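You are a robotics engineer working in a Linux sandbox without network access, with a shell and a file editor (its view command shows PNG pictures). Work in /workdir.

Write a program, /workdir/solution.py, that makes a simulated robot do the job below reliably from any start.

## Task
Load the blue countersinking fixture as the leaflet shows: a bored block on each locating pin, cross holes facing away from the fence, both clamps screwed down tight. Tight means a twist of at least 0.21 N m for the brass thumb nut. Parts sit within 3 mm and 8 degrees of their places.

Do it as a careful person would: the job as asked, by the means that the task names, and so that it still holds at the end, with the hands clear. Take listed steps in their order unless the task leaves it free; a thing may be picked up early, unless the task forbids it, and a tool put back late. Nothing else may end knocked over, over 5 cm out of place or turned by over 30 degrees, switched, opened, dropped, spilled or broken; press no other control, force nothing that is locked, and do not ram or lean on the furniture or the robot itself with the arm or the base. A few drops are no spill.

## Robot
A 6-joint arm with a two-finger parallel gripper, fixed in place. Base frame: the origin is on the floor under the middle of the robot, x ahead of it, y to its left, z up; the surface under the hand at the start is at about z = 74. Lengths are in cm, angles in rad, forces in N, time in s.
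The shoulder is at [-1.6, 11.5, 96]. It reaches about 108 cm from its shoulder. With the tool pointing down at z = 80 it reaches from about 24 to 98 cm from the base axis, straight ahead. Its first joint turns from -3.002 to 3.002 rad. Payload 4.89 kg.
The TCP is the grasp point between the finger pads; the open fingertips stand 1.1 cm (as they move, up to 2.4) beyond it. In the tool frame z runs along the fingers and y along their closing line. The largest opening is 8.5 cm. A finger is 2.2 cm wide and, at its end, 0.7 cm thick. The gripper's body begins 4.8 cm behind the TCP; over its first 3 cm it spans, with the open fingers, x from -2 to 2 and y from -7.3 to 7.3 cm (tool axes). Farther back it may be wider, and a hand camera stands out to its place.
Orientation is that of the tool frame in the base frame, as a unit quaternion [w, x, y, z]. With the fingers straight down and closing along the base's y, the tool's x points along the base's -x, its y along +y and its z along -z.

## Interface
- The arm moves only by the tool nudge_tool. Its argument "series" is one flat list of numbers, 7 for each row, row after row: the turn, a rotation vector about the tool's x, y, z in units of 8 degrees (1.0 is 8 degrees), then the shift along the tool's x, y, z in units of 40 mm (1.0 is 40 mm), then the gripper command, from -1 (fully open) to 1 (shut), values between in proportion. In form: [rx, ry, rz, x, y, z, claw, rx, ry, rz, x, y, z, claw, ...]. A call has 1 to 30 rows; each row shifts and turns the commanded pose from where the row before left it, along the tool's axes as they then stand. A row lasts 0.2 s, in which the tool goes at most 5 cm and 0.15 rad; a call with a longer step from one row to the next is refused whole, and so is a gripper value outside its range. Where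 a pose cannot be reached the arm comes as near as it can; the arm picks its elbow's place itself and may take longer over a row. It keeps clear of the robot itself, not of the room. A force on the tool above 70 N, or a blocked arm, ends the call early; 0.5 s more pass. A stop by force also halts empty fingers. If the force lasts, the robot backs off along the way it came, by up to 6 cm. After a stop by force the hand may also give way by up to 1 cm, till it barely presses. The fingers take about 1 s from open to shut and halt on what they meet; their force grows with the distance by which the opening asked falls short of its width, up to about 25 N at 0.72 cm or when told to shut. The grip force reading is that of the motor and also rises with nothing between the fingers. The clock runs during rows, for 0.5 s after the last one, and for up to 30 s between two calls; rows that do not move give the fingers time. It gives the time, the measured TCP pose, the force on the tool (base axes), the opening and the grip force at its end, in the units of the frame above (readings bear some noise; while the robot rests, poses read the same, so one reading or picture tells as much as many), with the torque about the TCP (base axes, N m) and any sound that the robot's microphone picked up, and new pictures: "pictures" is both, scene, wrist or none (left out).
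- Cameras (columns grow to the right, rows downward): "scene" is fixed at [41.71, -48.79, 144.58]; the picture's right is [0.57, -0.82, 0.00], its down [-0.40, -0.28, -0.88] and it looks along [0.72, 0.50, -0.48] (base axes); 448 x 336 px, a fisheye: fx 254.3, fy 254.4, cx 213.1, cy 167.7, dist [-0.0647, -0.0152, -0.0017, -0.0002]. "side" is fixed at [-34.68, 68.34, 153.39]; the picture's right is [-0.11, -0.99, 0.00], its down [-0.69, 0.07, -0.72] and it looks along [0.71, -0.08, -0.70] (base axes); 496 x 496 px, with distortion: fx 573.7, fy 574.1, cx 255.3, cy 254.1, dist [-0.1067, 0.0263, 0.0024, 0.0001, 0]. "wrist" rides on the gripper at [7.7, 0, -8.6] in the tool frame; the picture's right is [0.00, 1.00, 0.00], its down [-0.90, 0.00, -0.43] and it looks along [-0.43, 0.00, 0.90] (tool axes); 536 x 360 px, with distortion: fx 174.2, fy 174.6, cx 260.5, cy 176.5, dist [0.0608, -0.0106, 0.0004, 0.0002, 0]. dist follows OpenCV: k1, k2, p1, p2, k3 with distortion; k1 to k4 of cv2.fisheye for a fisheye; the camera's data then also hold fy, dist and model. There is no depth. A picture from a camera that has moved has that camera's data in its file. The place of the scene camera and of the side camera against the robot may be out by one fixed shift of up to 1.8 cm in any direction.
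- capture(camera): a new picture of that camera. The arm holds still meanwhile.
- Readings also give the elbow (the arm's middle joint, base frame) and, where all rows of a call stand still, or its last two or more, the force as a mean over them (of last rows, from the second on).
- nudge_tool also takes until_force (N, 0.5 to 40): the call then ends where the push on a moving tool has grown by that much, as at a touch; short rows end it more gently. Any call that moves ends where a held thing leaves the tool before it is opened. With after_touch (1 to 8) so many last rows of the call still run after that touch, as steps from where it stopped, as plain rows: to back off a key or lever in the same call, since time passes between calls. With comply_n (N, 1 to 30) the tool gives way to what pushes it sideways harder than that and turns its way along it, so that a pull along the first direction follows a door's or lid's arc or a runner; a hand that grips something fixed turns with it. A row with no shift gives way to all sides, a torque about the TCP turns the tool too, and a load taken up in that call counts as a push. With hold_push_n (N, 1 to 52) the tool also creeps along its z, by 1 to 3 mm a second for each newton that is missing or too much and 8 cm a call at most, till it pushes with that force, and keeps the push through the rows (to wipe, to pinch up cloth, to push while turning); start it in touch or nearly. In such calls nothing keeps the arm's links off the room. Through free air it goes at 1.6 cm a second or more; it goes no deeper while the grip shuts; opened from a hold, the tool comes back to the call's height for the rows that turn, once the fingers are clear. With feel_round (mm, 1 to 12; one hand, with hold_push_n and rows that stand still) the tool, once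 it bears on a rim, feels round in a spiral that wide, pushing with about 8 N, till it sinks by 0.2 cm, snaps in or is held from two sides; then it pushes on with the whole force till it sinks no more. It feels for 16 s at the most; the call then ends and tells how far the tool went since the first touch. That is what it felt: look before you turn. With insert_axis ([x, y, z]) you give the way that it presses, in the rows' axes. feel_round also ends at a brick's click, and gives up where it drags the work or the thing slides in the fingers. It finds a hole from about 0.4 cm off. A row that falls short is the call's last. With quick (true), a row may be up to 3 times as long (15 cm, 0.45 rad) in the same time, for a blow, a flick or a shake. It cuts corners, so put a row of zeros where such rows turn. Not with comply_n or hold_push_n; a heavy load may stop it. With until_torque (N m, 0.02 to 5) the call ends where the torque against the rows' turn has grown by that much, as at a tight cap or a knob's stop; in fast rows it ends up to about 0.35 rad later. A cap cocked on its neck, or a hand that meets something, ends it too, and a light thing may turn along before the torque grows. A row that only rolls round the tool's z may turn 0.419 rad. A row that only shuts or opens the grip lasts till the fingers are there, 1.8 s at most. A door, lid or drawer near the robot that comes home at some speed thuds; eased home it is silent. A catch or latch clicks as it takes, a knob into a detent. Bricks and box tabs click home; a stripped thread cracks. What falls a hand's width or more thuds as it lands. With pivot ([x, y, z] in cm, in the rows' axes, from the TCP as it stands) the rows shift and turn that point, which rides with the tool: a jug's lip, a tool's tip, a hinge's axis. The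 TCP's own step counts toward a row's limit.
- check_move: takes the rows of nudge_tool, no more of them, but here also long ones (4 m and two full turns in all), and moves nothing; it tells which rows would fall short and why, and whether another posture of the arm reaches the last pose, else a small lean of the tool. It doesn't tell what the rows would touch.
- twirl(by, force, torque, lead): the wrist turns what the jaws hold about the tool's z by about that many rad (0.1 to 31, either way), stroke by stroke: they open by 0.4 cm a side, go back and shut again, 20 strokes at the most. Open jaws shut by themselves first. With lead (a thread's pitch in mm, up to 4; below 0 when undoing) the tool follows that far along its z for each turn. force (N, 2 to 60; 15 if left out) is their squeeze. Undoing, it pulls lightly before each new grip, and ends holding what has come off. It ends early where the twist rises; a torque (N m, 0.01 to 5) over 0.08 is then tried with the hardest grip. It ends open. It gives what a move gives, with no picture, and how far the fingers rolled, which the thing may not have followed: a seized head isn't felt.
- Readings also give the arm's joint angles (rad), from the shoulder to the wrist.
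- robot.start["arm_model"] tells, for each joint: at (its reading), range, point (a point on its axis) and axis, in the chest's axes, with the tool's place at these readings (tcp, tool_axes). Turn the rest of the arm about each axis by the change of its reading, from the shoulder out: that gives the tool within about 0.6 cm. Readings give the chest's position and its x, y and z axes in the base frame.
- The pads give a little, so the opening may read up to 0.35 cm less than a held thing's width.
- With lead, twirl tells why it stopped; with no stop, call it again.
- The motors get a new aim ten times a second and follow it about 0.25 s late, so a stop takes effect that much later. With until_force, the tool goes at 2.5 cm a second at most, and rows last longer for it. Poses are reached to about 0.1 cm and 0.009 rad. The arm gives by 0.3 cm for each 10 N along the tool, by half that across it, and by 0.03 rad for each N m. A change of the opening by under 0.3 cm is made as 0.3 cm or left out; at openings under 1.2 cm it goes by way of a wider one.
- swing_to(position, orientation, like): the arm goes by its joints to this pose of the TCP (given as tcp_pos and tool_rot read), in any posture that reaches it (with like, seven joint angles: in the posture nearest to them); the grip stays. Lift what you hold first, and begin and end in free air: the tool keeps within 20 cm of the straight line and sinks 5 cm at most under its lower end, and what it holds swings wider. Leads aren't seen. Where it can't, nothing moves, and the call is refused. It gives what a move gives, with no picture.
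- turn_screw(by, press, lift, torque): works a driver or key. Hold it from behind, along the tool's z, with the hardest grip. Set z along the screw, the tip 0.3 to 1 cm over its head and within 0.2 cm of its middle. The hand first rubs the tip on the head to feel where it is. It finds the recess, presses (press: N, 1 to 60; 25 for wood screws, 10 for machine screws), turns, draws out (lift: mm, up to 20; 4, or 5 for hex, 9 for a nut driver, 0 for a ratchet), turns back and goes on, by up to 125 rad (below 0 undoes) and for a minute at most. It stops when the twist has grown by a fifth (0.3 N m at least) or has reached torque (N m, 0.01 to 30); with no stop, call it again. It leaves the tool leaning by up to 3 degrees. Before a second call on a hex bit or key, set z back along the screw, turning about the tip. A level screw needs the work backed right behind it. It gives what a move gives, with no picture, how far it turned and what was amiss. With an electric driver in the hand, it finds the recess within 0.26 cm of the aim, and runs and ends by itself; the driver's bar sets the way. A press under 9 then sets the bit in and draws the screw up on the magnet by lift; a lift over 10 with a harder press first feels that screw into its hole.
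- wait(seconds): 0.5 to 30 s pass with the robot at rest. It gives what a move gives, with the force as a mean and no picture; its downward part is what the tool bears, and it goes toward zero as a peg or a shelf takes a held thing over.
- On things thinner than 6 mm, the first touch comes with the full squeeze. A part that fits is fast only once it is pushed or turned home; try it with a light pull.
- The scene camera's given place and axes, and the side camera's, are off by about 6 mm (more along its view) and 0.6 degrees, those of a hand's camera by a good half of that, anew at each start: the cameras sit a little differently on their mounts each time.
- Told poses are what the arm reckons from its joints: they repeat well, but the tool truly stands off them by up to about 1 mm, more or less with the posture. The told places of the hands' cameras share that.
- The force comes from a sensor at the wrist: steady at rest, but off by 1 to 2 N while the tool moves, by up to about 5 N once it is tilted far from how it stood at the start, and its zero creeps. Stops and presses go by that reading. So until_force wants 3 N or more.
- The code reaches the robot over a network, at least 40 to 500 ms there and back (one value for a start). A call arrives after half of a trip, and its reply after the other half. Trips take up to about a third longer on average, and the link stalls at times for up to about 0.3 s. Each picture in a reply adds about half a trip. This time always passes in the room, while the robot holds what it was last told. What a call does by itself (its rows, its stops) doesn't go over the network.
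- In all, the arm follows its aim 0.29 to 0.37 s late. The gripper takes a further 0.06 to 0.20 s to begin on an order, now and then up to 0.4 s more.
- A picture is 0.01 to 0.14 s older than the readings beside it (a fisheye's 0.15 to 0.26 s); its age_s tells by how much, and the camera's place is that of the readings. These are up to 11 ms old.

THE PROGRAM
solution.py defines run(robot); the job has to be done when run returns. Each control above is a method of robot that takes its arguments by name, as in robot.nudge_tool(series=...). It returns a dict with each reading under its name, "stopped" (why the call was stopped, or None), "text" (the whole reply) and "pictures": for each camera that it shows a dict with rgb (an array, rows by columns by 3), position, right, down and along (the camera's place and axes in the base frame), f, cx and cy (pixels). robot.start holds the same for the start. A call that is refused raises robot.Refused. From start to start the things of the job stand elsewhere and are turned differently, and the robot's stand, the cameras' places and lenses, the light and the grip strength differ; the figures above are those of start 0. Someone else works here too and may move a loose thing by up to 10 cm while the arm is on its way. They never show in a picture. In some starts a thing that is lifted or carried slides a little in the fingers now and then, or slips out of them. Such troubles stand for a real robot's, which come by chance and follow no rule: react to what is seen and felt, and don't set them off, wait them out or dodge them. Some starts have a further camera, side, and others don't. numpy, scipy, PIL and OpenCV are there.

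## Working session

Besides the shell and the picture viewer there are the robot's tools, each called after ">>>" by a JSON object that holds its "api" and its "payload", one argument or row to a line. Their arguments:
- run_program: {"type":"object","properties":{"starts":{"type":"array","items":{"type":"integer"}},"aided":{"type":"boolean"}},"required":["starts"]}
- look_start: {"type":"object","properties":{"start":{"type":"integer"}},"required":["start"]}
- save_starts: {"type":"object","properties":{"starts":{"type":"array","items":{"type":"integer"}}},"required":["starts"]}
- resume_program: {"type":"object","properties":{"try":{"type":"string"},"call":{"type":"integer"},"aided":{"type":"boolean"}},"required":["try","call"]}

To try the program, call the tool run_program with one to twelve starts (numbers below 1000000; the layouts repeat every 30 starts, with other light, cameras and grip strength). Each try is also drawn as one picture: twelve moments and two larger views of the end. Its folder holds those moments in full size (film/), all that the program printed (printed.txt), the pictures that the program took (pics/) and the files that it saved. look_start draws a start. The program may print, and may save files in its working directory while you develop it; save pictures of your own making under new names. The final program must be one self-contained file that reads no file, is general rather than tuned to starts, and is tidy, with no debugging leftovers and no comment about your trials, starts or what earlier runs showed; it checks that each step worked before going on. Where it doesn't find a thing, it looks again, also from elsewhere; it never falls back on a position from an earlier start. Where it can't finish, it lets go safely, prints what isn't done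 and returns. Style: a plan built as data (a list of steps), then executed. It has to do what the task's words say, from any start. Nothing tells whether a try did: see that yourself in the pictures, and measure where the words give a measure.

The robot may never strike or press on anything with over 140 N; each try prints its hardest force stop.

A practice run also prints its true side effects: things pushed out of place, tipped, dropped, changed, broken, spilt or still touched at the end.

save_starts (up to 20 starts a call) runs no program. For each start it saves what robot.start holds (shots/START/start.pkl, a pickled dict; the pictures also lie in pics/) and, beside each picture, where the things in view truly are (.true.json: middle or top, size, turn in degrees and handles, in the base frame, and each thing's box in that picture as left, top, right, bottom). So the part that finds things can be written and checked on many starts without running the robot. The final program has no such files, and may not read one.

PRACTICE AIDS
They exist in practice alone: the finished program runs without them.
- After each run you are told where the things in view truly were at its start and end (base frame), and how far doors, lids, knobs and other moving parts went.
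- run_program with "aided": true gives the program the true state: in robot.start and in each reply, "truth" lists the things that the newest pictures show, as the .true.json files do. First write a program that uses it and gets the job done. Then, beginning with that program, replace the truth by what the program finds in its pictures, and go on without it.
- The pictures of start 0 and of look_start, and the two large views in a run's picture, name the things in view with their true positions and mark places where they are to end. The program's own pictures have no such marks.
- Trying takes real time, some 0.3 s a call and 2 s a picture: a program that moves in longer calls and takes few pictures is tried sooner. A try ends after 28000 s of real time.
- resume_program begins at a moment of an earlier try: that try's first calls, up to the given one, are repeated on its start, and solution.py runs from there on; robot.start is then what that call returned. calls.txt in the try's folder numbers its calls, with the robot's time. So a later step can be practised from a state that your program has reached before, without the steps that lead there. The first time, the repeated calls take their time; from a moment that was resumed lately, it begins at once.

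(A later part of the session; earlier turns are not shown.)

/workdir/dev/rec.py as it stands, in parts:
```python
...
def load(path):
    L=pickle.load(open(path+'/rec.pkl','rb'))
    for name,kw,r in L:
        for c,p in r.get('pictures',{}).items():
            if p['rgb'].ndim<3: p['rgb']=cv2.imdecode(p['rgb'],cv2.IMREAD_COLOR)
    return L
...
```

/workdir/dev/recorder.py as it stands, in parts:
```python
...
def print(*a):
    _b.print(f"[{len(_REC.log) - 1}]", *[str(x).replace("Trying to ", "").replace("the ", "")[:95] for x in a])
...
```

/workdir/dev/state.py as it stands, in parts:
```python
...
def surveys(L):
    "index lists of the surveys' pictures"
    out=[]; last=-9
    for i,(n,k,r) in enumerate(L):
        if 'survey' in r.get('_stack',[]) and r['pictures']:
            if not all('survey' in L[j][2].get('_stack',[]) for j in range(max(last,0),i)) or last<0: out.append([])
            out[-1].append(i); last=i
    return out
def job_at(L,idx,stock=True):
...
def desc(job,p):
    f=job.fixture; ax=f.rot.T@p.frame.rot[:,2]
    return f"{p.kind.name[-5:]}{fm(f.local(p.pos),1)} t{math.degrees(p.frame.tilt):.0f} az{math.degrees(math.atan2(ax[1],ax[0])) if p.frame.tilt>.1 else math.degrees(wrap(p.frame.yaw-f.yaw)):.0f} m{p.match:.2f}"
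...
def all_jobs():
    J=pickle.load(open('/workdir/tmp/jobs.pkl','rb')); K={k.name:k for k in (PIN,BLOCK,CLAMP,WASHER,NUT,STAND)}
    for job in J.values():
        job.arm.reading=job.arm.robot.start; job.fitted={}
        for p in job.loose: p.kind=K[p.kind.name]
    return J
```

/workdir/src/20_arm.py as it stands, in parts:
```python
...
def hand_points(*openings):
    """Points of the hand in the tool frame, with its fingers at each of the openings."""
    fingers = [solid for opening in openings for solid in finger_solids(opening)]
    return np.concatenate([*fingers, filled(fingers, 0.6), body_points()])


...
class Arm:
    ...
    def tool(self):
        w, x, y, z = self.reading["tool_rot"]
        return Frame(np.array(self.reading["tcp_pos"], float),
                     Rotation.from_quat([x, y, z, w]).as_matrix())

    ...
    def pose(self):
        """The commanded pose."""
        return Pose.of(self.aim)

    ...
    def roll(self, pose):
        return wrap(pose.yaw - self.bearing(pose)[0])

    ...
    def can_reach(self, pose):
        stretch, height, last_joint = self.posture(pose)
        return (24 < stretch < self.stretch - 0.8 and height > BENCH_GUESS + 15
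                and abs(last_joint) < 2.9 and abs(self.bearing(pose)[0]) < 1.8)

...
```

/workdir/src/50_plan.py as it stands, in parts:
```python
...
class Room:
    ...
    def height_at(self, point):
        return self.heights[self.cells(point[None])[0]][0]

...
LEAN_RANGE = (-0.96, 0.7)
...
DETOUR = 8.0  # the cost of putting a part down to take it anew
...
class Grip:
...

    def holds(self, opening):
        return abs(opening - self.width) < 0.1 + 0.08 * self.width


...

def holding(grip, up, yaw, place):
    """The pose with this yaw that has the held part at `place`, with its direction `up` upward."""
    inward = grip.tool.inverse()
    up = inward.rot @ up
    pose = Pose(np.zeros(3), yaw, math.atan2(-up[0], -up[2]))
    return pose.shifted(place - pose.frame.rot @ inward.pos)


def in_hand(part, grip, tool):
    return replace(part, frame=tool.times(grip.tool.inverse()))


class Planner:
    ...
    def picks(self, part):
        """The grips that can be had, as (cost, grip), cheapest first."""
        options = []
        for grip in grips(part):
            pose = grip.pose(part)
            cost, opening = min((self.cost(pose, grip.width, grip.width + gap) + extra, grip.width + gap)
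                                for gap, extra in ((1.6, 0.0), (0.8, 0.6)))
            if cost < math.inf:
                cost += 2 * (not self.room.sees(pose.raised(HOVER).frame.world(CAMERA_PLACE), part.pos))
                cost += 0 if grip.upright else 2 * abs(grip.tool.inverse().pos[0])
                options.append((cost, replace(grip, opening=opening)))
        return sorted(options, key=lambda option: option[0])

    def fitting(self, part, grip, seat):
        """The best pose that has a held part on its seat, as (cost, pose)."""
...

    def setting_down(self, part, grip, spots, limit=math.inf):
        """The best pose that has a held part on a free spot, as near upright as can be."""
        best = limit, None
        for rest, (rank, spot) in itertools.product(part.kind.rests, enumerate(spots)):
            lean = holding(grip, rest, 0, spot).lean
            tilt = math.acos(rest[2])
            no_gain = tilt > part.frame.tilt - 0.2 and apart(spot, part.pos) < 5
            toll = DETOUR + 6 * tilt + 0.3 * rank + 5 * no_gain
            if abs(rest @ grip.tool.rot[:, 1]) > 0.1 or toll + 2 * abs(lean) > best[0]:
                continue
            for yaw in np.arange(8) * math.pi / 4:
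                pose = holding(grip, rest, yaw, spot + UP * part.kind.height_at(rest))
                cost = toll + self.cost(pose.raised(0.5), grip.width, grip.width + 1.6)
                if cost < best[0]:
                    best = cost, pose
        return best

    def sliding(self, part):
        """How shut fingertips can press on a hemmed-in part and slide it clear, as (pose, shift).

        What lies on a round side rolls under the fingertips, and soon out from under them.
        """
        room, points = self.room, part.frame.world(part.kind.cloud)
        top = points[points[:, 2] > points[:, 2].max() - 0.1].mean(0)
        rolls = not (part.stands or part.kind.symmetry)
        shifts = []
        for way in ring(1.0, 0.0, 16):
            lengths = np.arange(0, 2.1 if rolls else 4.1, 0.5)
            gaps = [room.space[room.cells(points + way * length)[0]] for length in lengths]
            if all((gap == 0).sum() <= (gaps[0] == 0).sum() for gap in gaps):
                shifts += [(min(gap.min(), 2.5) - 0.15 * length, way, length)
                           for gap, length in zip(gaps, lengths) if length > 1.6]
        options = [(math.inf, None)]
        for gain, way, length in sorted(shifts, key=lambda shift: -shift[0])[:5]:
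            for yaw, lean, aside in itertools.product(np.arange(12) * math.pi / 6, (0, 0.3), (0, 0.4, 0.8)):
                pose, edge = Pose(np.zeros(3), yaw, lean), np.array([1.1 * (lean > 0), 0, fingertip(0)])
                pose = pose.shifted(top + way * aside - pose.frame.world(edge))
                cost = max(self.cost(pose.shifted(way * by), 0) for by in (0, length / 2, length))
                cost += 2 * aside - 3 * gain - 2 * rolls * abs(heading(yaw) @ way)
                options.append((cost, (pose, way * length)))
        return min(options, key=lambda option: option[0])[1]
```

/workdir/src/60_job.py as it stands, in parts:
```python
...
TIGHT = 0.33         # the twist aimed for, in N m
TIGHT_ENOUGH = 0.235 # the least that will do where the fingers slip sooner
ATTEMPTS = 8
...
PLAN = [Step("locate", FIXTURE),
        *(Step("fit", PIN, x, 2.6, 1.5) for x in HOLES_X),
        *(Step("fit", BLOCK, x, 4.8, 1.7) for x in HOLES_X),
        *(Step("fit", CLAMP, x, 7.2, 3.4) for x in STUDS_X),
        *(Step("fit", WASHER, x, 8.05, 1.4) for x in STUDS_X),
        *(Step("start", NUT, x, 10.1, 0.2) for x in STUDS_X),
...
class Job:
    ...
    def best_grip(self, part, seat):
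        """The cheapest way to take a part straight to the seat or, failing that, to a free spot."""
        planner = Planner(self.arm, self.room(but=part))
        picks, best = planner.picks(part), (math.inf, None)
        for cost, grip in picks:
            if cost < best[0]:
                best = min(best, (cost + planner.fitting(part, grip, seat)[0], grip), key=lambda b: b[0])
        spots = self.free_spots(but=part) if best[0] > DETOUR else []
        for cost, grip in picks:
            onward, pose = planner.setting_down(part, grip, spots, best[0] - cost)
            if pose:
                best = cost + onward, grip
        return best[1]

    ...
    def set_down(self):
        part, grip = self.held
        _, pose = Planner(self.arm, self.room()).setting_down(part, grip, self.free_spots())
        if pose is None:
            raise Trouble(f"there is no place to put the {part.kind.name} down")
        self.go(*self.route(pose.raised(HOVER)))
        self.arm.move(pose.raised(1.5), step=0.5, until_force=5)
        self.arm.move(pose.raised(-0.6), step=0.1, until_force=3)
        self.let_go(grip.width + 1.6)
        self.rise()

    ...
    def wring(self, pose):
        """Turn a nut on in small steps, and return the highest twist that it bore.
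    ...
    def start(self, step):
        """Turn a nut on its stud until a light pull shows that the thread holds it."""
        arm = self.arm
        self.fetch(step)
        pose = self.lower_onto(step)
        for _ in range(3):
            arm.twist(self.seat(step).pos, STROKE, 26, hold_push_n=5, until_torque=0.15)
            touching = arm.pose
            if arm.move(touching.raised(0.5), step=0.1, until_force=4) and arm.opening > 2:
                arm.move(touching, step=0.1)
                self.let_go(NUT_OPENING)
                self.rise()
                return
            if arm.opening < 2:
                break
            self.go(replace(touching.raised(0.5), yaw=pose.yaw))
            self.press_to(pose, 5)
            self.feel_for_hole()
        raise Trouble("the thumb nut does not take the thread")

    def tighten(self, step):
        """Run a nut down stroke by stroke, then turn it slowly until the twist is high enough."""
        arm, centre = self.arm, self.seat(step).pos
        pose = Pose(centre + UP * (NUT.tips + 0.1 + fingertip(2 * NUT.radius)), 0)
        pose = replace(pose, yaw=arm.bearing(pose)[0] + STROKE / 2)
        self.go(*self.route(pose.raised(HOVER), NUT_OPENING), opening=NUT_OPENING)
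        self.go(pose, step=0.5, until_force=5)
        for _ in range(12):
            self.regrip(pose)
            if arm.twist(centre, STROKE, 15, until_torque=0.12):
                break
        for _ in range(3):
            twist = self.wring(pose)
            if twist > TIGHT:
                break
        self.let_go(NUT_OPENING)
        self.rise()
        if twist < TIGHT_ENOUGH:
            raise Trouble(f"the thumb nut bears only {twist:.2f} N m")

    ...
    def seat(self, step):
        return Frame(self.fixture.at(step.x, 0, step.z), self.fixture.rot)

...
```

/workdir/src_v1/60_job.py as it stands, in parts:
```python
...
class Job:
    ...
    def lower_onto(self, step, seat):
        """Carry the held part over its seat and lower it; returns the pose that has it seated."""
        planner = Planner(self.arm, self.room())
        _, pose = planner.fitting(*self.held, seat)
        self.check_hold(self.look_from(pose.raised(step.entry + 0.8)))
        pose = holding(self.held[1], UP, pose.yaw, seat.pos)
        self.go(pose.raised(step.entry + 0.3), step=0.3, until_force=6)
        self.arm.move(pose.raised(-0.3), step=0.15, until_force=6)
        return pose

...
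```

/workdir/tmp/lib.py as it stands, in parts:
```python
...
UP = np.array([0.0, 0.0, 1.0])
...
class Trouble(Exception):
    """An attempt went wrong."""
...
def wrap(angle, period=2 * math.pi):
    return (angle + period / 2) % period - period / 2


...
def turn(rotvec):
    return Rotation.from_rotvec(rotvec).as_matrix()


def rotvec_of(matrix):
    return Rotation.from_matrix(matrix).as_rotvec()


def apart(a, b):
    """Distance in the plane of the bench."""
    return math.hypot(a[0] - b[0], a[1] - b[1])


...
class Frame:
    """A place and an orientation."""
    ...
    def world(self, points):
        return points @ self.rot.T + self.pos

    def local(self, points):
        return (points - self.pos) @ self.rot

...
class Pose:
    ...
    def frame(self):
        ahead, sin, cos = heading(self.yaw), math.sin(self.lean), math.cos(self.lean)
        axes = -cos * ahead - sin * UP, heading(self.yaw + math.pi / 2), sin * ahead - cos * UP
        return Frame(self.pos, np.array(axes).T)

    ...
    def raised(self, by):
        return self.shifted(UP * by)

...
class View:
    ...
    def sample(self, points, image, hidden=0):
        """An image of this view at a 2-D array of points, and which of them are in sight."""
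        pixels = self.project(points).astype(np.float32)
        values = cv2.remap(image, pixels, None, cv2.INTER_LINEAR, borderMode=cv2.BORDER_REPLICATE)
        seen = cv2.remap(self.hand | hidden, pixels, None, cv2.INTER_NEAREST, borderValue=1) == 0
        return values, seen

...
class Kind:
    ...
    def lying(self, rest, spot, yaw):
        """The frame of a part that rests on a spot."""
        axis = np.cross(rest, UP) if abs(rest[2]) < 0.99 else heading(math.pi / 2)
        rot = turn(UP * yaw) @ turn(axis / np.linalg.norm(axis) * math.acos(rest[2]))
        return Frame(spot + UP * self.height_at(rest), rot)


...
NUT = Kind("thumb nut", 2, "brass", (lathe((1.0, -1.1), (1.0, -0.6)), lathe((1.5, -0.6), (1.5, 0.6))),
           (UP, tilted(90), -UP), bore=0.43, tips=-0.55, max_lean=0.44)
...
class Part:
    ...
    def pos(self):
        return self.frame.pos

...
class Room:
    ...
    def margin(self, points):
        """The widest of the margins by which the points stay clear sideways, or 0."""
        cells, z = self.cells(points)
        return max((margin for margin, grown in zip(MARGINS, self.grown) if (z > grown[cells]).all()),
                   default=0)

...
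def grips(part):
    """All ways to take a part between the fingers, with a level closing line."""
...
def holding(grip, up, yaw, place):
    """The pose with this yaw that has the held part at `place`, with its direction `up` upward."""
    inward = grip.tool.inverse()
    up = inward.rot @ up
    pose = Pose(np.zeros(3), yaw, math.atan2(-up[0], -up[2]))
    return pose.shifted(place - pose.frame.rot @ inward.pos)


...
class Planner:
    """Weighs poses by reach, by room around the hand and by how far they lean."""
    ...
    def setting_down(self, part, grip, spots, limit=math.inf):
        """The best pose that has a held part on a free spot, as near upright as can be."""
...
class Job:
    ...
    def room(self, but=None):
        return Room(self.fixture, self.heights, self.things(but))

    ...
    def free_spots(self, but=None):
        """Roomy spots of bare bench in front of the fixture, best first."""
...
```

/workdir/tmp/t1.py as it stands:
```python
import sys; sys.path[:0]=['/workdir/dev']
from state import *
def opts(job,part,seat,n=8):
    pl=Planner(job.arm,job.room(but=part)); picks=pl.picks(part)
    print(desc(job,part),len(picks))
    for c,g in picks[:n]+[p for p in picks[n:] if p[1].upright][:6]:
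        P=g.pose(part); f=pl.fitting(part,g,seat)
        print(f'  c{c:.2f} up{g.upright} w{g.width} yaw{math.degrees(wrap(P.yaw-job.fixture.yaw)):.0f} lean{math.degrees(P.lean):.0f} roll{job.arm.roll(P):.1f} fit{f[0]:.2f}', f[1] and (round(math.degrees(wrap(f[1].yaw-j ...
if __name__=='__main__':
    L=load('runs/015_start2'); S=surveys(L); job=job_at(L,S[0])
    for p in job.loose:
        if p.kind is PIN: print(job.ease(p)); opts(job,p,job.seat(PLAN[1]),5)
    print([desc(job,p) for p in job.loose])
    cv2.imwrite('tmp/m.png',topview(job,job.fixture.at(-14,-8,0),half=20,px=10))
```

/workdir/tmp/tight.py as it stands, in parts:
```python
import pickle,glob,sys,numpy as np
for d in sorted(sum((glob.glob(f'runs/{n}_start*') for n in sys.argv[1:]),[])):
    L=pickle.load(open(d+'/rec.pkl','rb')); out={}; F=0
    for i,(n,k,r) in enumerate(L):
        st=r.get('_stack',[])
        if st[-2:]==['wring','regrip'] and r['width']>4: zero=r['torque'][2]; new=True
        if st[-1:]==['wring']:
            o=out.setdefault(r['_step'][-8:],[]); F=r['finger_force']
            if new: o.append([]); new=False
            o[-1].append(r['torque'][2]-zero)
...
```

>>> {"api": "run_program", "payload": {
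  "starts": [4,28,20,16,27,29,22],
  "aided": true
}}

```text
start 4: the program ran to its end; ended at 1029 s after 382 calls; force stops 0; side effects: none; picture: runs/020_start4/film.png
truly, at the start (base frame, cm): locating pin middle [81.3, 51.5, 76.0], turned -81.0 degrees; bored steel block middle [83.6, 44.2, 75.8], turned -65.0 degrees; locating pin middle [66.6, 41.9, 76.0], turned 13.0 degrees; bored steel block middle [71.2, 48.3, 75.8], turned 26.0 degrees; locating pin middle [86.3, 34.2, 76.0], turned 53.0 degrees; bored steel block middle [56.8, 30.8, 75.8], turned 56.0 degrees; locating pin middle [61.3, 42.6, 76.0], turned 86.0 degrees; bored steel block middle [58.0, 56.3, 75.8], turned 5.0 degrees; bridge clamp middle [85.8, 22.0, 75.0], turned -125.0 degrees; thick washer middle [84.1, 16.3, 74.2], turned 84.0 degrees; bridge clamp middle [67.7, 11.3, 75.0], turned 168.0 degrees; thick washer middle [87.9, 31.7, 74.2], turned 147.0 degrees; brass thumb nut middle [65.4, 2.3, 74.8], turned -66.0 degrees; brass thumb nut middle [87.1, 0.2, 74.8], turned -92.0 degrees
truly, at the end (base frame, cm): locating pin middle [78.2, 16.4, 76.7], turned -26.0 degrees; bored steel block middle [78.2, 16.4, 78.8], turned -90.0 degrees; locating pin middle [78.2, 23.2, 76.7], turned 83.0 degrees; bored steel block middle [78.1, 37.6, 78.8], turned -88.0 degrees; locating pin middle [78.2, 37.6, 76.7], turned 126.0 degrees; bored steel block middle [78.3, 23.2, 78.8], turned -90.0 degrees; locating pin middle [78.2, 30.8, 76.7], turned 145.0 degrees; bored steel block middle [78.2, 30.8, 78.8], turned -89.0 degrees; bridge clamp middle [78.3, 19.7, 80.8], turned -90.0 degrees; thick washer middle [78.2, 19.8, 82.0], turned 52.0 degrees; bridge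 clamp middle [78.1, 34.1, 80.8], turned 92.0 degrees; thick washer middle [78.1, 34.2, 82.0], turned 164.0 degrees; brass thumb nut middle [78.2, 34.2, 83.1], turned 43.0 degrees; brass thumb nut middle [78.2, 19.8, 83.1], turned 24.0 degrees; locating pin stand middle [65.7, 27.0, 75.0], turned -90.0 degrees; fixture leaflet middle [102.7, 26.8, 87.3], turned -94.0 degrees
cpu 24

start 28: the program ran to its end; ended at 1335 s after 458 calls; force stops 0; side effects: none; picture: runs/020_start28/film.png
truly, at the start (base frame, cm): locating pin middle [23.7, 63.6, 76.0], turned 44.0 degrees; bored steel block middle [7.2, 86.6, 75.8], turned 63.0 degrees; locating pin middle [41.5, 65.0, 76.0], turned -17.0 degrees; bored steel block middle [34.2, 74.9, 75.8], turned 100.0 degrees; locating pin middle [5.5, 69.7, 76.0], turned -24.0 degrees; bored steel block middle [5.0, 79.1, 75.8], turned 58.0 degrees; locating pin middle [24.1, 85.4, 76.0], turned -17.0 degrees; bored steel block middle [-1.9, 84.7, 75.8], turned 110.0 degrees; bridge clamp middle [0.0, 74.1, 75.0], turned -14.0 degrees; thick washer middle [33.6, 50.7, 74.2], turned 116.0 degrees; bridge clamp middle [3.3, 64.2, 75.0], turned 50.0 degrees; thick washer middle [30.4, 39.4, 74.2], turned -12.0 degrees; brass thumb nut middle [39.2, 48.3, 74.8], turned 27.0 degrees; brass thumb nut middle [43.1, 59.6, 74.8], turned 123.0 degrees
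truly, at the end (base frame, cm): locating pin middle [22.9, 73.5, 76.7], turned 120.0 degrees; bored steel block middle [18.1, 78.4, 78.8], turned -45.0 degrees; locating pin middle [28.3, 68.2, 76.7], turned 72.0 degrees; bored steel block middle [33.1, 63.4, 78.8], turned -45.0 degrees; locating pin middle [18.1, 78.3, 76.7], turned 33.0 degrees; bored steel block middle [28.3, 68.2, 78.8], turned -44.0 degrees; locating pin middle [33.1, 63.4, 76.7], turned 41.0 degrees; bored steel block middle [22.9, 73.6, 78.8], turned -44.0 degrees; bridge clamp middle [20.5, 76.0, 80.8], turned -44.0 degrees; thick washer middle [30.7, 65.8, 82.0], turned 86.0 degrees; bridge clamp middle [30.6, 65.8, 80.8], turned -44.0 degrees; thick washer middle [20.5, 75.9, 82.0], turned 25.0 degrees; brass thumb nut middle [30.7, 65.8, 83.1], turned -113.0 degrees; brass thumb nut middle [20.5, 75.9, 83.1], turned -118.0 degrees; locating pin stand middle [16.8, 62.0, 75.0], turned -45.0 degrees; fixture leaflet middle [43.5, 88.8, 87.3], turned -45.0 degrees
[134] start thumb nut at -7.2 cm: arm was stopped: stopped in row 4: held thing left tool; commanded 
[160] start thumb nut at +7.2 cm: arm was stopped: stopped in row 15: held thing left tool; commanded
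[173] start thumb nut at +7.2 cm: arm was stopped: stopped in row 4: held thing left tool; commanded 
[294] start thumb nut at +7.2 cm: thumb nut cannot be turned right way
[315] start thumb nut at +7.2 cm: arm was stopped: stopped in row 4: held thing left tool; commanded 
cpu 49

start 20: the program ran to its end; ended at 946 s after 358 calls; force stops 0; side effects: none; picture: runs/020_start20/film.png
truly, at the start (base frame, cm): locating pin middle [65.2, 29.4, 76.0], turned -128.0 degrees; bored steel block middle [65.2, 48.1, 75.8], turned -125.0 degrees; locating pin middle [51.0, 25.8, 76.0], turned 111.0 degrees; bored steel block middle [61.4, 15.8, 75.8], turned -21.0 degrees; locating pin middle [60.9, 6.9, 76.0], turned 38.0 degrees; bored steel block middle [53.2, 62.8, 75.8], turned -60.0 degrees; locating pin middle [84.9, 35.0, 76.0], turned 86.0 degrees; bored steel block middle [82.9, 52.4, 75.8], turned -153.0 degrees; bridge clamp middle [84.7, 20.9, 75.0], turned -101.0 degrees; thick washer middle [75.9, 16.6, 74.2], turned -132.0 degrees; bridge clamp middle [85.9, 8.2, 75.0], turned 10.0 degrees; thick washer middle [52.7, 17.4, 74.2], turned 125.0 degrees; brass thumb nut middle [82.3, 27.6, 74.8], turned 24.0 degrees; brass thumb nut middle [50.9, 4.3, 74.8], turned 35.0 degrees; locating pin stand middle [60.7, 32.0, 75.0], turned -90.0 degrees; steel axle middle [59.2, -31.5, 78.4], turned -90.0 degrees
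truly, at the end (base frame, cm): locating pin middle [73.2, 28.2, 76.7], turned -54.0 degrees; bored steel block middle [73.2, 28.2, 78.8], turned -89.0 degrees; locating pin middle [73.2, 35.8, 76.7], turned -174.0 degrees; bored steel block middle [73.2, 35.8, 78.8], turned -89.0 degrees; locating pin middle [73.2, 21.4, 76.7], turned 127.0 degrees; bored steel block middle [73.2, 42.6, 78.8], turned -89.0 degrees; locating pin middle [73.2, 42.6, 76.7], turned 162.0 degrees; bored steel block middle [73.2, 21.4, 78.8], turned -89.0 degrees; bridge clamp middle [73.3, 24.8, 80.8], turned -89.0 degrees; thick washer middle [73.3, 24.8, 82.0], turned -147.0 degrees; bridge clamp middle [73.1, 39.2, 80.8], turned 91.0 degrees; thick washer middle [73.1, 39.2, 82.0], turned -174.0 degrees; brass thumb nut middle [73.2, 39.2, 83.1], turned 117.0 degrees; brass thumb nut middle [73.2, 24.8, 83.1], turned 148.0 degrees; locating pin stand middle [60.7, 32.0, 75.0], turned -90.0 degrees; fixture leaflet middle [98.5, 34.4, 87.3], turned -90.0 degrees
cpu 27

start 16: the program ran to its end; ended at 1250 s after 469 calls; force stops 0; side effects: none; picture: runs/020_start16/film.png
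truly, at the start (base frame, cm): locating pin middle [32.4, 63.4, 76.0], turned 62.0 degrees; bored steel block middle [39.9, 77.8, 75.8], turned 29.0 degrees; locating pin middle [44.1, 48.2, 76.0], turned -57.0 degrees; bored steel block middle [18.4, 55.2, 75.8], turned -37.0 degrees; locating pin middle [54.3, 60.5, 76.0], turned -149.0 degrees; bored steel block middle [20.3, 73.8, 75.8], turned 174.0 degrees; locating pin middle [37.3, 45.0, 76.0], turned -119.0 degrees; bored steel block middle [25.9, 89.7, 75.8], turned 53.0 degrees; bridge clamp middle [70.9, 56.0, 75.0], turned 135.0 degrees; thick washer middle [60.3, 49.7, 74.2], turned -13.0 degrees; bridge clamp middle [48.7, 64.4, 75.0], turned -71.0 degrees; thick washer middle [32.2, 38.2, 74.2], turned 75.0 degrees; brass thumb nut middle [52.7, 52.0, 74.9], turned 105.0 degrees; brass thumb nut middle [48.1, 73.0, 74.8], turned -61.0 degrees; locating pin stand middle [30.9, 54.9, 75.0], turned -45.0 degrees
truly, at the end (base frame, cm): locating pin middle [37.1, 66.4, 76.7], turned 137.0 degrees; bored steel block middle [42.4, 61.1, 78.8], turned -44.0 degrees; locating pin middle [47.2, 56.3, 76.7], turned -16.0 degrees; bored steel block middle [32.2, 71.3, 78.8], turned -44.0 degrees; locating pin middle [32.2, 71.3, 76.7], turned -57.0 degrees; bored steel block middle [37.0, 66.4, 78.8], turned -45.0 degrees; locating pin middle [42.4, 61.1, 76.7], turned -33.0 degrees; bored steel block middle [47.2, 56.3, 78.8], turned -44.0 degrees; bridge clamp middle [34.6, 68.9, 80.8], turned 136.0 degrees; thick washer middle [34.6, 68.9, 82.0], turned 61.0 degrees; bridge clamp middle [44.8, 58.7, 80.8], turned -44.0 degrees; thick washer middle [44.9, 58.7, 82.0], turned 79.0 degrees; brass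 thumb nut middle [44.8, 58.7, 83.1], turned -88.0 degrees; brass thumb nut middle [34.6, 68.9, 83.1], turned 46.0 degrees; locating pin stand middle [30.9, 54.9, 75.0], turned -45.0 degrees; fixture leaflet middle [56.7, 83.8, 87.3], turned -45.0 degrees
[47] fit locating pin at +10.6 cm: locating pin is no longer where it was
[130] fit bored block at +10.6 cm: arm was stopped: stopped in row 8: held thing left tool; commanded
[148] fit bored block at +10.6 cm: arm was stopped: stopped in row 4: held thing left tool; commanded
cpu 72

start 27: the program ran to its end; ended at 876 s after 344 calls; force stops 0; side effects: none; picture: runs/020_start27/film.png
truly, at the start (base frame, cm): locating pin middle [49.5, 52.5, 75.2], turned -139.0 degrees; bored steel block middle [24.1, 87.7, 75.8], turned -79.0 degrees; locating pin middle [36.6, 82.5, 76.0], turned -114.0 degrees; bored steel block middle [13.6, 69.7, 75.8], turned -135.0 degrees; locating pin middle [50.0, 49.3, 76.0], turned -179.0 degrees; bored steel block middle [10.1, 75.9, 75.8], turned -63.0 degrees; locating pin middle [6.3, 69.1, 76.0], turned -76.0 degrees; bored steel block middle [41.5, 74.2, 75.8], turned 150.0 degrees; bridge clamp middle [57.3, 55.3, 75.0], turned -102.0 degrees; thick washer middle [51.7, 43.3, 74.2], turned 75.0 degrees; bridge clamp middle [43.7, 45.3, 75.0], turned 173.0 degrees; thick washer middle [25.5, 51.1, 74.2], turned 125.0 degrees; brass thumb nut middle [48.6, 68.9, 74.8], turned 82.0 degrees; brass thumb nut middle [39.1, 55.7, 74.8], turned -130.0 degrees
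truly, at the end (base frame, cm): locating pin middle [43.7, 59.9, 76.7], turned 102.0 degrees; bored steel block middle [33.5, 70.0, 78.8], turned -45.0 degrees; locating pin middle [28.7, 74.8, 76.7], turned -41.0 degrees; bored steel block middle [43.7, 59.9, 78.8], turned -45.0 degrees; locating pin middle [33.5, 70.0, 76.7], turned -80.0 degrees; bored steel block middle [38.9, 64.6, 78.8], turned -45.0 degrees; locating pin middle [38.9, 64.6, 76.7], turned 10.0 degrees; bored steel block middle [28.8, 74.8, 78.8], turned -45.0 degrees; bridge clamp middle [31.2, 72.4, 80.8], turned -45.0 degrees; thick washer middle [31.2, 72.5, 82.0], turned 106.0 degrees; bridge clamp middle [41.3, 62.2, 80.8], turned 135.0 degrees; thick washer middle [41.2, 62.2, 82.0], turned 48.0 degrees; brass thumb nut middle [31.1, 72.4, 83.1], turned -168.0 degrees; brass thumb nut middle [41.3, 62.2, 83.1], turned -25.0 degrees; locating pin stand middle [27.4, 58.5, 75.0], turned -45.0 degrees; fixture leaflet middle [51.5, 86.8, 87.3], turned -47.0 degrees
cpu 31

start 29: the program ran to its end; ended at 937 s after 315 calls; force stops 0; side effects: none; picture: runs/020_start29/film.png
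truly, at the start (base frame, cm): locating pin middle [34.4, 87.1, 76.0], turned -121.0 degrees; bored steel block middle [2.3, 82.6, 75.8], turned 124.0 degrees; locating pin middle [24.9, 89.8, 76.0], turned -175.0 degrees; bored steel block middle [10.8, 92.4, 75.8], turned -134.0 degrees; locating pin middle [16.1, 76.1, 76.0], turned -168.0 degrees; bored steel block middle [-8.9, 91.7, 75.8], turned 139.0 degrees; locating pin middle [24.8, 70.3, 75.2], turned -50.0 degrees; bored steel block middle [8.0, 69.1, 75.8], turned -43.0 degrees; bridge clamp middle [25.5, 48.1, 75.0], turned 146.0 degrees; thick washer middle [37.6, 55.7, 74.2], turned -106.0 degrees; bridge clamp middle [35.3, 49.3, 75.0], turned 152.0 degrees; thick washer middle [29.6, 56.8, 74.2], turned -2.0 degrees; brass thumb nut middle [28.3, 84.4, 74.8], turned -4.0 degrees; brass thumb nut middle [12.9, 61.3, 74.8], turned 45.0 degrees
truly, at the end (base frame, cm): locating pin middle [22.9, 80.6, 76.7], turned -46.0 degrees; bored steel block middle [22.9, 80.6, 78.8], turned -45.0 degrees; locating pin middle [33.1, 70.4, 76.7], turned -168.0 degrees; bored steel block middle [33.1, 70.5, 78.8], turned -44.0 degrees; locating pin middle [18.1, 85.4, 76.7], turned -112.0 degrees; bored steel block middle [28.3, 75.2, 78.8], turned -45.0 degrees; locating pin middle [28.3, 75.3, 76.7], turned -79.0 degrees; bored steel block middle [18.1, 85.4, 78.8], turned -45.0 degrees; bridge clamp middle [20.4, 83.0, 80.8], turned 135.0 degrees; thick washer middle [20.5, 83.1, 82.0], turned -79.0 degrees; bridge clamp middle [30.6, 72.9, 80.8], turned 135.0 degrees; thick washer middle [30.7, 72.9, 82.0], turned -81.0 degrees; brass thumb nut middle [30.7, 72.8, 83.1], turned 121.0 degrees; brass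 thumb nut middle [20.5, 83.0, 83.1], turned 153.0 degrees; locating pin stand middle [16.7, 69.1, 75.0], turned -45.0 degrees; fixture leaflet middle [44.5, 95.3, 87.3], turned -45.0 degrees
[38] fit locating pin at +3.8 cm: locating pin is no longer where it was
cpu 54

start 22: the program ran to its end; ended at 1433 s after 412 calls; force stops 0; side effects: none; picture: runs/020_start22/film.png
truly, at the start (base frame, cm): locating pin middle [41.9, 85.2, 76.0], turned -130.0 degrees; bored steel block middle [4.1, 80.0, 75.8], turned -11.0 degrees; locating pin middle [52.5, 71.1, 76.0], turned -164.0 degrees; bored steel block middle [18.4, 92.6, 75.8], turned -4.0 degrees; locating pin middle [46.0, 72.7, 76.0], turned -179.0 degrees; bored steel block middle [21.9, 61.6, 75.8], turned 131.0 degrees; locating pin middle [37.2, 51.8, 76.0], turned 131.0 degrees; bored steel block middle [9.1, 72.5, 75.8], turned 81.0 degrees; bridge clamp middle [34.8, 44.7, 75.0], turned 46.0 degrees; thick washer middle [49.9, 77.4, 74.2], turned -120.0 degrees; bridge clamp middle [48.4, 58.7, 75.0], turned -45.0 degrees; thick washer middle [44.8, 54.8, 74.2], turned 158.0 degrees; brass thumb nut middle [41.7, 46.6, 74.8], turned -161.0 degrees; brass thumb nut middle [28.4, 52.9, 74.8], turned 99.0 degrees; steel axle middle [71.2, 19.6, 78.4], turned -45.0 degrees; steel axle middle [74.0, 16.8, 78.4], turned -45.0 degrees
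truly, at the end (base frame, cm): locating pin middle [43.7, 66.9, 76.7], turned 56.0 degrees; bored steel block middle [33.6, 77.1, 78.8], turned -45.0 degrees; locating pin middle [33.5, 77.1, 76.7], turned -75.0 degrees; bored steel block middle [43.7, 66.9, 78.8], turned -45.0 degrees; locating pin middle [38.9, 71.7, 76.7], turned -91.0 degrees; bored steel block middle [38.9, 71.7, 78.8], turned -45.0 degrees; locating pin middle [28.7, 81.9, 76.7], turned -139.0 degrees; bored steel block middle [28.7, 81.9, 78.8], turned -45.0 degrees; bridge clamp middle [31.1, 79.6, 80.8], turned 135.0 degrees; thick washer middle [41.3, 69.2, 82.0], turned -179.0 degrees; bridge clamp middle [41.3, 69.3, 80.8], turned 135.0 degrees; thick washer middle [31.1, 79.5, 82.0], turned -143.0 degrees; brass thumb nut middle [41.3, 69.3, 83.1], turned -56.0 degrees; brass thumb nut middle [31.1, 79.5, 83.1], turned -147.0 degrees; locating pin stand middle [27.3, 65.5, 75.0], turned -45.0 degrees; fixture leaflet middle [50.1, 97.1, 87.3], turned -45.0 degrees
[38] fit locating pin at +3.8 cm: locating pin is no longer where it was
[88] fit locating pin at +10.6 cm: arm was stopped: stopped in row 10: held thing left tool; command
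[151] fit bored block at -10.6 cm: arm was stopped: stopped in row 10: held thing left tool; commande
[175] fit bored block at -3.8 cm: arm was stopped: stopped in row 5: held thing left tool; commanded 
[203] fit bored block at +3.8 cm: arm was stopped: stopped in row 6: held thing left tool; commanded 
cpu 118
```

```bash
cd /workdir; python3 tmp/tight.py 020; python3 tmp/tight.py 020 -v | head -16; python3 dev/log.py 020_start28 170 320 | grep -v survey | cut -c1-190 | awk 'NR<34 || NR>78'
```

```text
020_start16 22.3  -7.2 cm 0.29(20) 0.28(20) 0.26(20) |  +7.2 cm 0.28(20) 0.29(20) 0.26(20)
020_start20 22.1  -7.2 cm 0.29(20) 0.33(20) 0.33(20) |  +7.2 cm 0.33(20) 0.36(6)
020_start22 43.6  -7.2 cm 0.35(6) |  +7.2 cm 0.34(8)
020_start27 21.6  -7.2 cm 0.30(20) 0.29(20) 0.28(20) |  +7.2 cm 0.34(16)
020_start28 21.3  -7.2 cm 0.35(14) |  +7.2 cm 0.40(10)
020_start29 31.6  -7.2 cm 0.34(5) |  +7.2 cm 0.34(11)
020_start4 20.8  -7.2 cm 0.33(20) 0.33(20) 0.32(20) |  +7.2 cm 0.27(20) 0.30(20) 0.26(20)
020_start16 22.3  -7.2 cm 0.29(20) 0.28(20) 0.26(20) |  +7.2 cm 0.28(20) 0.29(20) 0.26(20)
    6 16 19 19 20 23 24 26 26 22 16 16 12 6 1 -2 21 29 25 18
    -4 23 20 17 15 11 2 -2 8 28 24 18 17 15 10 2 2 -2 18 24
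    7 24 24 19 16 10 4 5 -2 -5 20 26 25 19 18 10 10 4 0 12
    17 13 8 4 9 18 18 24 23 23 27 28 24 19 19 13 10 2 -1 15
    -1 28 22 19 13 10 3 -3 -6 19 25 24 19 17 6 7 -1 -4 10 29
    12 2 -4 10 23 26 24 17 14 7 7 -1 -5 15 26 23 16 10 10 0
020_start20 22.1  -7.2 cm 0.29(20) 0.33(20) 0.33(20) |  +7.2 cm 0.33(20) 0.36(6)
    4 14 15 18 21 25 25 24 25 25 29 26 27 24 20 18 12 11 5 20
    20 14 5 -1 15 33 33 29 16 20 15 15 12 4 12 29 31 18 16 11
    26 21 15 13 9 5 8 28 33 23 11 14 17 15 6 3 10 28 19 15
    15 14 7 8 17 18 20 24 24 27 29 30 33 30 27 27 22 21 17 9
    18 14 8 2 20 36
020_start22 43.6  -7.2 cm 0.35(6) |  +7.2 cm 0.34(8)
    23 25 24 28 31 35
    20 5 20 22 26 29 32 34
-- start the thumb nut at +7.2 cm
170 541s start.fetch.confirm (21.38 -0.10 7.71) y-134 l35 w4.64 F(-0 0 -0) Tz0.03 P  mb nut(20.7 -0.8 0.9) y120 t180
171 544s start.fetch.pick (21.38 -0.04 2.70) y-133 l35 w4.64 F(-0 1 -1) Tz0.08  mb nut(20.7 -0.8 0.9) y120 t180
172 546s start.fetch.pick (21.38 -0.04 2.70) y-133 l35 w2.92 F(-0 1 -1) Tz0.09  mb nut(20.7 -0.8 1.0) y120 t180
173 547s start.fetch.set_down (21.39 -0.03 12.12) y-133 l35 w0.00 F(-0 1 -1) Tz0.06 row 4: the held thing left the tool mb nut(20.8 -0.5 0.9) y123 t180
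174 548s withdraw (21.38 -0.02 12.11) y-133 l35 w0.81 F(0 0 -2) Tz0.05  mb nut(20.8 -0.5 0.9) y123 t180
175 550s withdraw (21.39 -0.04 17.10) y-133 l35 w0.81 F(0 1 -1) Tz0.09  mb nut(20.8 -0.5 0.9) y123 t180
176 555s inspect (7.20 -3.00 12.99) y90 l17 w0.81 F(0 -0 -0) Tz0.02 P  washer(7.2 0.0 8.1) y131 t0
183 585s start.fetch.confirm (21.60 0.30 7.70) y-135 l35 w4.64 F(0 1 -0) Tz0.08 P  mb nut(20.8 -0.5 0.9) y123 t180
184 589s start.fetch.pick (21.57 0.23 2.69) y-136 l35 w4.64 F(-0 0 -1) Tz0.08  mb nut(20.8 -0.5 0.9) y123 t180
185 590s start.fetch.pick (21.57 0.23 2.70) y-136 l35 w2.92 F(-0 1 -1) Tz0.06  mb nut(20.8 -0.5 0.9) y123 t180
186 596s start.fetch.set_down (-17.01 -12.27 7.52) y-135 l-55 w2.89 F(-0 -1 -2) Tz0.19  mb nut(-15.7 -10.9 6.4) y135 t92
187 598s start.fetch.set_down (-17.00 -12.24 4.02) y-135 l-55 w2.89 F(-0 -1 -2) Tz0.17  mb nut(-15.7 -10.9 2.9) y135 t92
188 602s start.fetch.set_down (-16.99 -12.20 2.74) y-135 l-55 w2.89 F(-1 -1 -0) Tz0.16 row 16: FORCE mb nut(-15.6 -10.9 1.6) y135 t92
189 603s start.fetch.set_down.let_go (-16.99 -12.20 2.74) y-135 l-55 w4.64 F(-1 -1 -1) Tz0.16  mb nut(-15.7 -10.9 1.5) y135 t90
190 605s start.fetch.set_down.rise (-16.95 -12.24 7.71) y-135 l-55 w4.64 F(-0 -2 -2) Tz0.22  mb nut(-15.7 -10.9 1.5) y135 t90
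197 634s start.fetch.confirm (-15.49 -10.79 8.47) y48 l-2 w4.64 F(0 0 -0) Tz0.01 P  mb nut(-15.7 -10.9 1.5) y135 t90
198 637s start.fetch.pick (-15.49 -10.68 3.52) y47 l-2 w4.64 F(0 -0 0) Tz0.01  mb nut(-15.7 -10.9 1.5) y135 t90
199 638s start.fetch.pick (-15.49 -10.68 3.51) y47 l-2 w2.89 F(0 -1 0) Tz0.00  mb nut(-15.7 -10.9 1.6) y137 t90
200 642s start.fetch.set_down (15.51 -10.65 8.50) y90 l-2 w2.89 F(0 -0 -1) Tz-0.01  mb nut(15.6 -10.9 6.5) y180 t90
201 644s start.fetch.set_down (15.48 -10.61 4.93) y90 l-2 w2.89 F(0 0 -1) Tz0.00  mb nut(15.6 -10.9 2.9) y180 t90
202 648s start.fetch.set_down (15.48 -10.63 3.52) y90 l-2 w2.89 F(0 0 -0) Tz0.00 row 17: FORCE mb nut(15.6 -10.9 1.5) y180 t90
203 650s start.fetch.set_down.let_go (15.48 -10.63 3.52) y90 l-2 w4.64 F(0 0 -0) Tz0.00  mb nut(15.6 -10.9 1.5) y180 t90
204 651s start.fetch.set_down.rise (15.52 -10.68 8.53) y90 l-2 w4.64 F(0 -0 -1) Tz-0.02  mb nut(15.6 -10.9 1.5) y180 t90
211 678s start.fetch.confirm (15.53 -10.70 8.49) y91 l-2 w4.64 F(0 0 -0) Tz0.01 P  mb nut(15.6 -10.9 1.5) y180 t90
212 681s start.fetch.pick (15.53 -10.67 3.47) y91 l-2 w4.64 F(0 -0 -1) Tz0.01  mb nut(15.6 -10.9 1.5) y180 t90
213 683s start.fetch.pick (15.52 -10.66 3.48) y91 l-2 w2.89 F(0 -0 -0) Tz0.00  mb nut(15.6 -10.9 1.6) y-179 t90
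214 686s start.fetch.set_down (-15.58 -10.71 8.46) y135 l-2 w2.89 F(0 -0 -1) Tz0.01  mb nut(-15.3 -10.9 6.5) y-135 t90
215 688s start.fetch.set_down (-15.57 -10.66 4.93) y135 l-2 w2.89 F(0 -0 -1) Tz0.01  mb nut(-15.3 -10.9 3.0) y-135 t90
216 692s start.fetch.set_down (-15.56 -10.68 3.46) y135 l-2 w2.89 F(-0 -0 -0) Tz0.01 row 17: FORCE mb nut(-15.3 -10.9 1.6) y-135 t90
217 694s start.fetch.set_down.let_go (-15.56 -10.68 3.46) y135 l-2 w4.64 F(0 -0 -0) Tz0.01  mb nut(-15.3 -10.9 1.5) y-135 t90
218 695s start.fetch.set_down.rise (-15.59 -10.75 8.49) y135 l-2 w4.64 F(0 0 -1) Tz0.00  mb nut(-15.3 -10.9 1.5) y-135 t90
225 721s start.fetch.confirm (-15.59 -10.71 8.48) y131 l-2 w4.64 F(0 -0 0) Tz0.01 P  mb nut(-15.3 -10.9 1.5) y-135 t90
315 1001s start.fetch.set_down (12.84 -10.74 8.41) y95 l-2 w0.00 F(0 -0 -0) Tz-0.02 row 4: the held thing left the tool mb nut(15.2 -12.4 0.9) y-165 t0
316 1003s withdraw (12.83 -10.73 8.40) y95 l-2 w0.81 F(1 -0 -0) Tz0.00  mb nut(15.2 -12.4 0.9) y-165 t0
317 1004s withdraw (12.82 -10.72 13.44) y95 l-2 w0.81 F(0 -1 -1) Tz0.00  mb nut(15.2 -12.4 0.9) y-165 t0
318 1008s inspect (7.20 -3.01 13.05) y90 l17 w0.81 F(0 -1 -0) Tz0.04 P  washer(7.2 0.0 8.1) y131 t0
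```

```bash
cd /workdir && cat > tmp/t7.py <<'E'
from t1 import *
L=load('runs/020_start28'); S=surveys(L); s=[s for s in S if s[0]>200][0]
job=job_at(L,s); p=[p for p in job.loose if p.kind is NUT][0]; print(desc(job,p))
pl=Planner(job.arm,job.room(but=p)); spots=job.free_spots(but=p)
print([fm(job.fixture.local(s),1) for s in spots])
for g in grips(p):
    P=g.pose(p); Q=holding(g,UP,0,np.zeros(3))
    if abs(Q.lean)<1.1:
        print(round(math.degrees(wrap(P.yaw-job.fixture.yaw))),round(math.degrees(P.lean)),g.width,'reach',job.arm.can_reach(P),'m',pl.room.margin(P.frame.world(hand_points(g.width,g.width+.8))),'roll',round(job.arm.roll(P),2),'low',round((P.frame.world(hand_points(g.width,g.width+.8))[:,2].min()-job.fixture.pos[2]),2),'| set lean',round(math.degrees(Q.lean)),round(pl.setting_down(p,g,spots)[0],1))
E
python3 tmp/t7.py
```

```text
b nut(15.5 -10.7 1.5) t90 az91 m0.51
['(-15.5 -10.7 0.0)', '(15.5 -10.7 0.0)', '(-15.2 -16.7 0.0)', '(15.2 -16.7 0.0)']
91 -52 3.0 reach True m 0 roll -0.08 low 0.42 | set lean 38 9.3
91 -46 3.0 reach True m 0 roll -0.09 low 0.47 | set lean 44 19.1
91 -40 3.0 reach True m 0 roll -0.09 low 0.53 | set lean 50 18.9
91 -33 3.0 reach True m 2.0 roll -0.09 low 0.6 | set lean 57 18.6
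-89 33 3.0 reach False m 0.75 roll 3.05 low 0.6 | set lean -57 18.6
-89 40 3.0 reach False m 0 roll 3.05 low 0.53 | set lean -50 9.9
```

```bash
cd /workdir && python3 - <<'E'
def sub(fn,a,b,n=1):
    s=open(fn).read(); assert s.count(a)>=1,(fn,a); assert n==0 or s.count(a)==n,(fn,a,s.count(a)); open(fn,'w').write(s.replace(a,b))
P='src/50_plan.py'; J='src/60_job.py'
s=open(P).read()
i=s.index('    def setting_down('); j=s.index('    def sliding(')
s=s[:i]+'''    def setting_down(self, part, grip, spots, limit=math.inf):
        """The poses that have a held part on a free spot, as (cost, pose); more upright is cheaper."""
        options = []
        for rest, (rank, spot) in itertools.product(grip.rests(part.kind), enumerate(spots)):
            tilt = math.acos(rest[2])
            in_vain = tilt > part.frame.tilt - 0.2 and apart(spot, part.pos) < 5
            toll = DETOUR + 6 * tilt + 0.3 * rank + 5 * in_vain
            for yaw in np.arange(8) * math.pi / 4:
                pose = holding(grip, rest, yaw, spot + UP * part.kind.height_at(rest))
                if toll + 2 * abs(pose.lean) < limit:
                    options.append((toll + self.cost(pose.raised(0.5), grip.width, grip.width + 1.6), pose))
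        return sorted((option for option in options if option[0] < limit), key=price)

    def prospect(self, part):
        """The cost of the best grip by which a part could next be turned more upright."""
        if part.frame.tilt < 0.1:
            return 0.0
        return next((cost for cost, grip in self.picks(part) for rest in grip.rests(part.kind)
                     if math.acos(rest[2]) < part.frame.tilt - 0.2), DETOUR)

'''+s[j:]
s=s.replace('key=lambda option: option[0]','key=price')
s=s.replace('''def holding(grip,''','''def price(option):
    return option[0]


def holding(grip,''')
s=s.replace('''    def holds(self, opening):''','''    def rests(self, kind):
        """The ways to lie into which this grip can turn a part."""
        return [rest for rest in kind.rests if abs(rest @ self.tool.rot[:, 1]) < 0.1
                and LEAN_RANGE[0] < holding(self, rest, 0, np.zeros(3)).lean < LEAN_RANGE[1]]

    def holds(self, opening):''')
open(P,'w').write(s)
sub(J,'''(cost + planner.fitting(part, grip, seat)[0], grip), key=lambda b: b[0])''','''(cost + planner.fitting(part, grip, seat)[0], grip), key=price)''')
sub(J,'''            onward, pose = planner.setting_down(part, grip, spots, best[0] - cost)
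            if pose:
                best = cost + onward, grip
''','''            for onward, _ in planner.setting_down(part, grip, spots, best[0] - cost)[:1]:
                best = cost + onward, grip
''')
sub(J,'''        _, pose = Planner(self.arm, self.room()).setting_down(part, grip, self.free_spots())
        if pose is None:
            raise Trouble(f"there is no place to put the {part.kind.name} down")
''','''        planner = Planner(self.arm, self.room())
        options = [(cost + planner.prospect(in_hand(part, grip, pose.frame)), pose)
                   for cost, pose in planner.setting_down(part, grip, self.free_spots())[:24]]
        if not options:
            raise Trouble(f"there is no place to put the {part.kind.name} down")
        _, pose = min(options, key=price)
''')
sub(J,'''        for _ in range(3):
            twist = self.wring(pose)
            if twist > TIGHT:
                break
''','''        twist = self.wring(pose)
        if twist < TIGHT:
            twist = max(twist, self.wring(pose))
''')
sub(J,'TIGHT_ENOUGH = 0.235 # the least','TIGHT_ENOUGH = 0.25  # the least')
E
sh build.sh; cat > tmp/t8.py <<'E'
"""simulate the planning of regrasps for parts in odd rests over all layouts"""
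from t1 import *
import time,random
J=all_jobs(); random.seed(int(sys.argv[1])); bad=0; T=0
for s in random.sample(sorted(J),int(sys.argv[2])):
    job=J[s]
    st=random.choice([PLAN[4],PLAN[4],PLAN[8],PLAN[10],PLAN[10],PLAN[14]])
    for q in PLAN[1:PLAN.index(st)]:
        P=[p for p in job.loose if p.kind is q.kind]
        if P: job.loose.remove(P[0])
        job.fitted[q.kind,q.x]=Part(q.kind,job.seat(q))
    P=[p for p in job.loose if p.kind is st.kind]
    if not P: continue
    p=P[0]; rest=random.choice(st.kind.rests[1:]); p.frame=st.kind.lying(rest,np.r_[p.pos[:2],job.fixture.pos[2]],random.uniform(0,6.28)); p.faced=False
    out=[desc(job,p)]; ok=False
    for n in range(6):
        if p.stands and p.frame.tilt<.1: p.faced=True
        t=time.time(); g=job.best_grip(p,job.seat(st)); T=max(T,time.time()-t)
        if g is None: out.append('slide'); break
        pl=Planner(job.arm,job.room(but=p))
        if pl.fitting(p,g,job.seat(st))[1]: ok=True; break
        t=time.time()
        options=[(c+pl.prospect(in_hand(p,g,pose.frame)),pose) for c,pose in pl.setting_down(p,g,job.free_spots(but=p))[:24]]
        T=max(T,time.time()-t); c,pose=min(options,key=price); q=in_hand(p,g,pose.frame)
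        out.append(f'[{math.degrees(g.pose(p).lean):.0f}>{math.degrees(pose.lean):.0f}] t{math.degrees(q.frame.tilt):.0f}')
        rest=max(st.kind.rests,key=lambda r:r@q.frame.rot[2]); base=st.kind.lying(rest,np.r_[q.pos[:2],job.fixture.pos[2]],0)
        p.frame=Frame(base.pos,turn(UP*rotvec_of(q.frame.rot@base.rot.T)[2])@base.rot)
    print(s,'ok' if ok else 'BAD',' '.join(out))
print('max time',T)
E
python3 tmp/t8.py 1 30
```

```text
1601 tmp/lib.py
4 ok g pin(-15.6 -16.9 1.3) t114 az-75 m0.48 [13>-38] t63
18 BAD clamp(16.4 -3.4 0.6) t180 az123 m0.57 slide
27 ok clamp(23.3 6.4 0.6) t180 az55 m0.68 [35>-55] t90 [-52>38] t0
25 ok g pin(21.0 -16.6 1.2) t90 az23 m0.65 [-52>38] t0
24 ok clamp(19.8 -3.1 1.5) t90 az79 m0.50 [-52>38] t0
2 ok b nut(4.4 -23.1 1.5) t90 az-41 m0.48 [40>-50] t0
8 ok block(-6.3 11.5 2.1) t90 az-165 m0.41 [40>-50] t0
3 ok clamp(-13.2 -14.0 0.6) t180 az81 m0.60 [35>-55] t90 [40>-50] t0
15 ok b nut(4.1 -20.8 0.6) t180 az88 m0.46 [-54>36] t90 [-52>38] t0
14 ok block(-19.9 -21.3 2.1) t90 az-132 m0.55 [-52>38] t0
21 ok b nut(11.8 -8.4 1.5) t90 az154 m0.63 [-2>-2] t90 [40>-50] t0
12 BAD clamp(-4.8 6.8 2.2) t90 az-11 m0.63 slide
6 ok clamp(0.4 -20.7 2.2) t90 az-148 m0.65 [40>-50] t0
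22 ok g pin(-3.6 11.7 1.2) t90 az132 m0.65 [5>32] t63 [-25>38] t0
19 ok clamp(25.9 19.9 2.2) t90 az-76 m0.61 [40>-50] t0
0 ok block(-3.1 -19.7 2.1) t90 az76 m0.35 [40>-50] t0
13 BAD b nut(10.9 -6.3 1.5) t90 az-35 m0.50 slide
17 ok clamp(17.6 -7.6 2.2) t90 az178 m0.57 [2>2] t90 [40>-50] t0
28 ok b nut(20.3 4.4 1.5) t90 az-146 m0.73 [2>2] t90 [40>-50] t0
9 ok block(17.5 -20.8 2.1) t90 az-82 m0.59 [40>-50] t0
20 ok g pin(-3.1 11.7 1.3) t114 az172 m0.61 [7>-44] t63
7 ok g pin(26.5 -8.8 1.3) t63 az-121 m0.47
29 ok clamp(21.0 -21.2 1.5) t90 az101 m0.54 [-52>38] t0
5 ok block(1.2 -18.9 2.1) t90 az-105 m0.48 [40>-50] t0
1 BAD block(-4.0 7.6 2.1) t90 az-177 m0.53 slide
23 ok b nut(10.7 10.4 1.5) t90 az-38 m0.68 [2>2] t90 [40>-50] t0
10 ok clamp(26.5 -11.2 1.5) t90 az108 m0.64 [-52>38] t0
11 ok g pin(24.9 0.5 1.2) t90 az-2 m0.59 [-2>25] t63
16 ok clamp(27.5 16.5 0.6) t180 az117 m0.60 [35>-55] t90 [40>-50] t0
26 ok clamp(3.0 9.3 2.2) t90 az-141 m0.65 [2>2] t90 [40>-50] t0
max time 2.332115411758423
```

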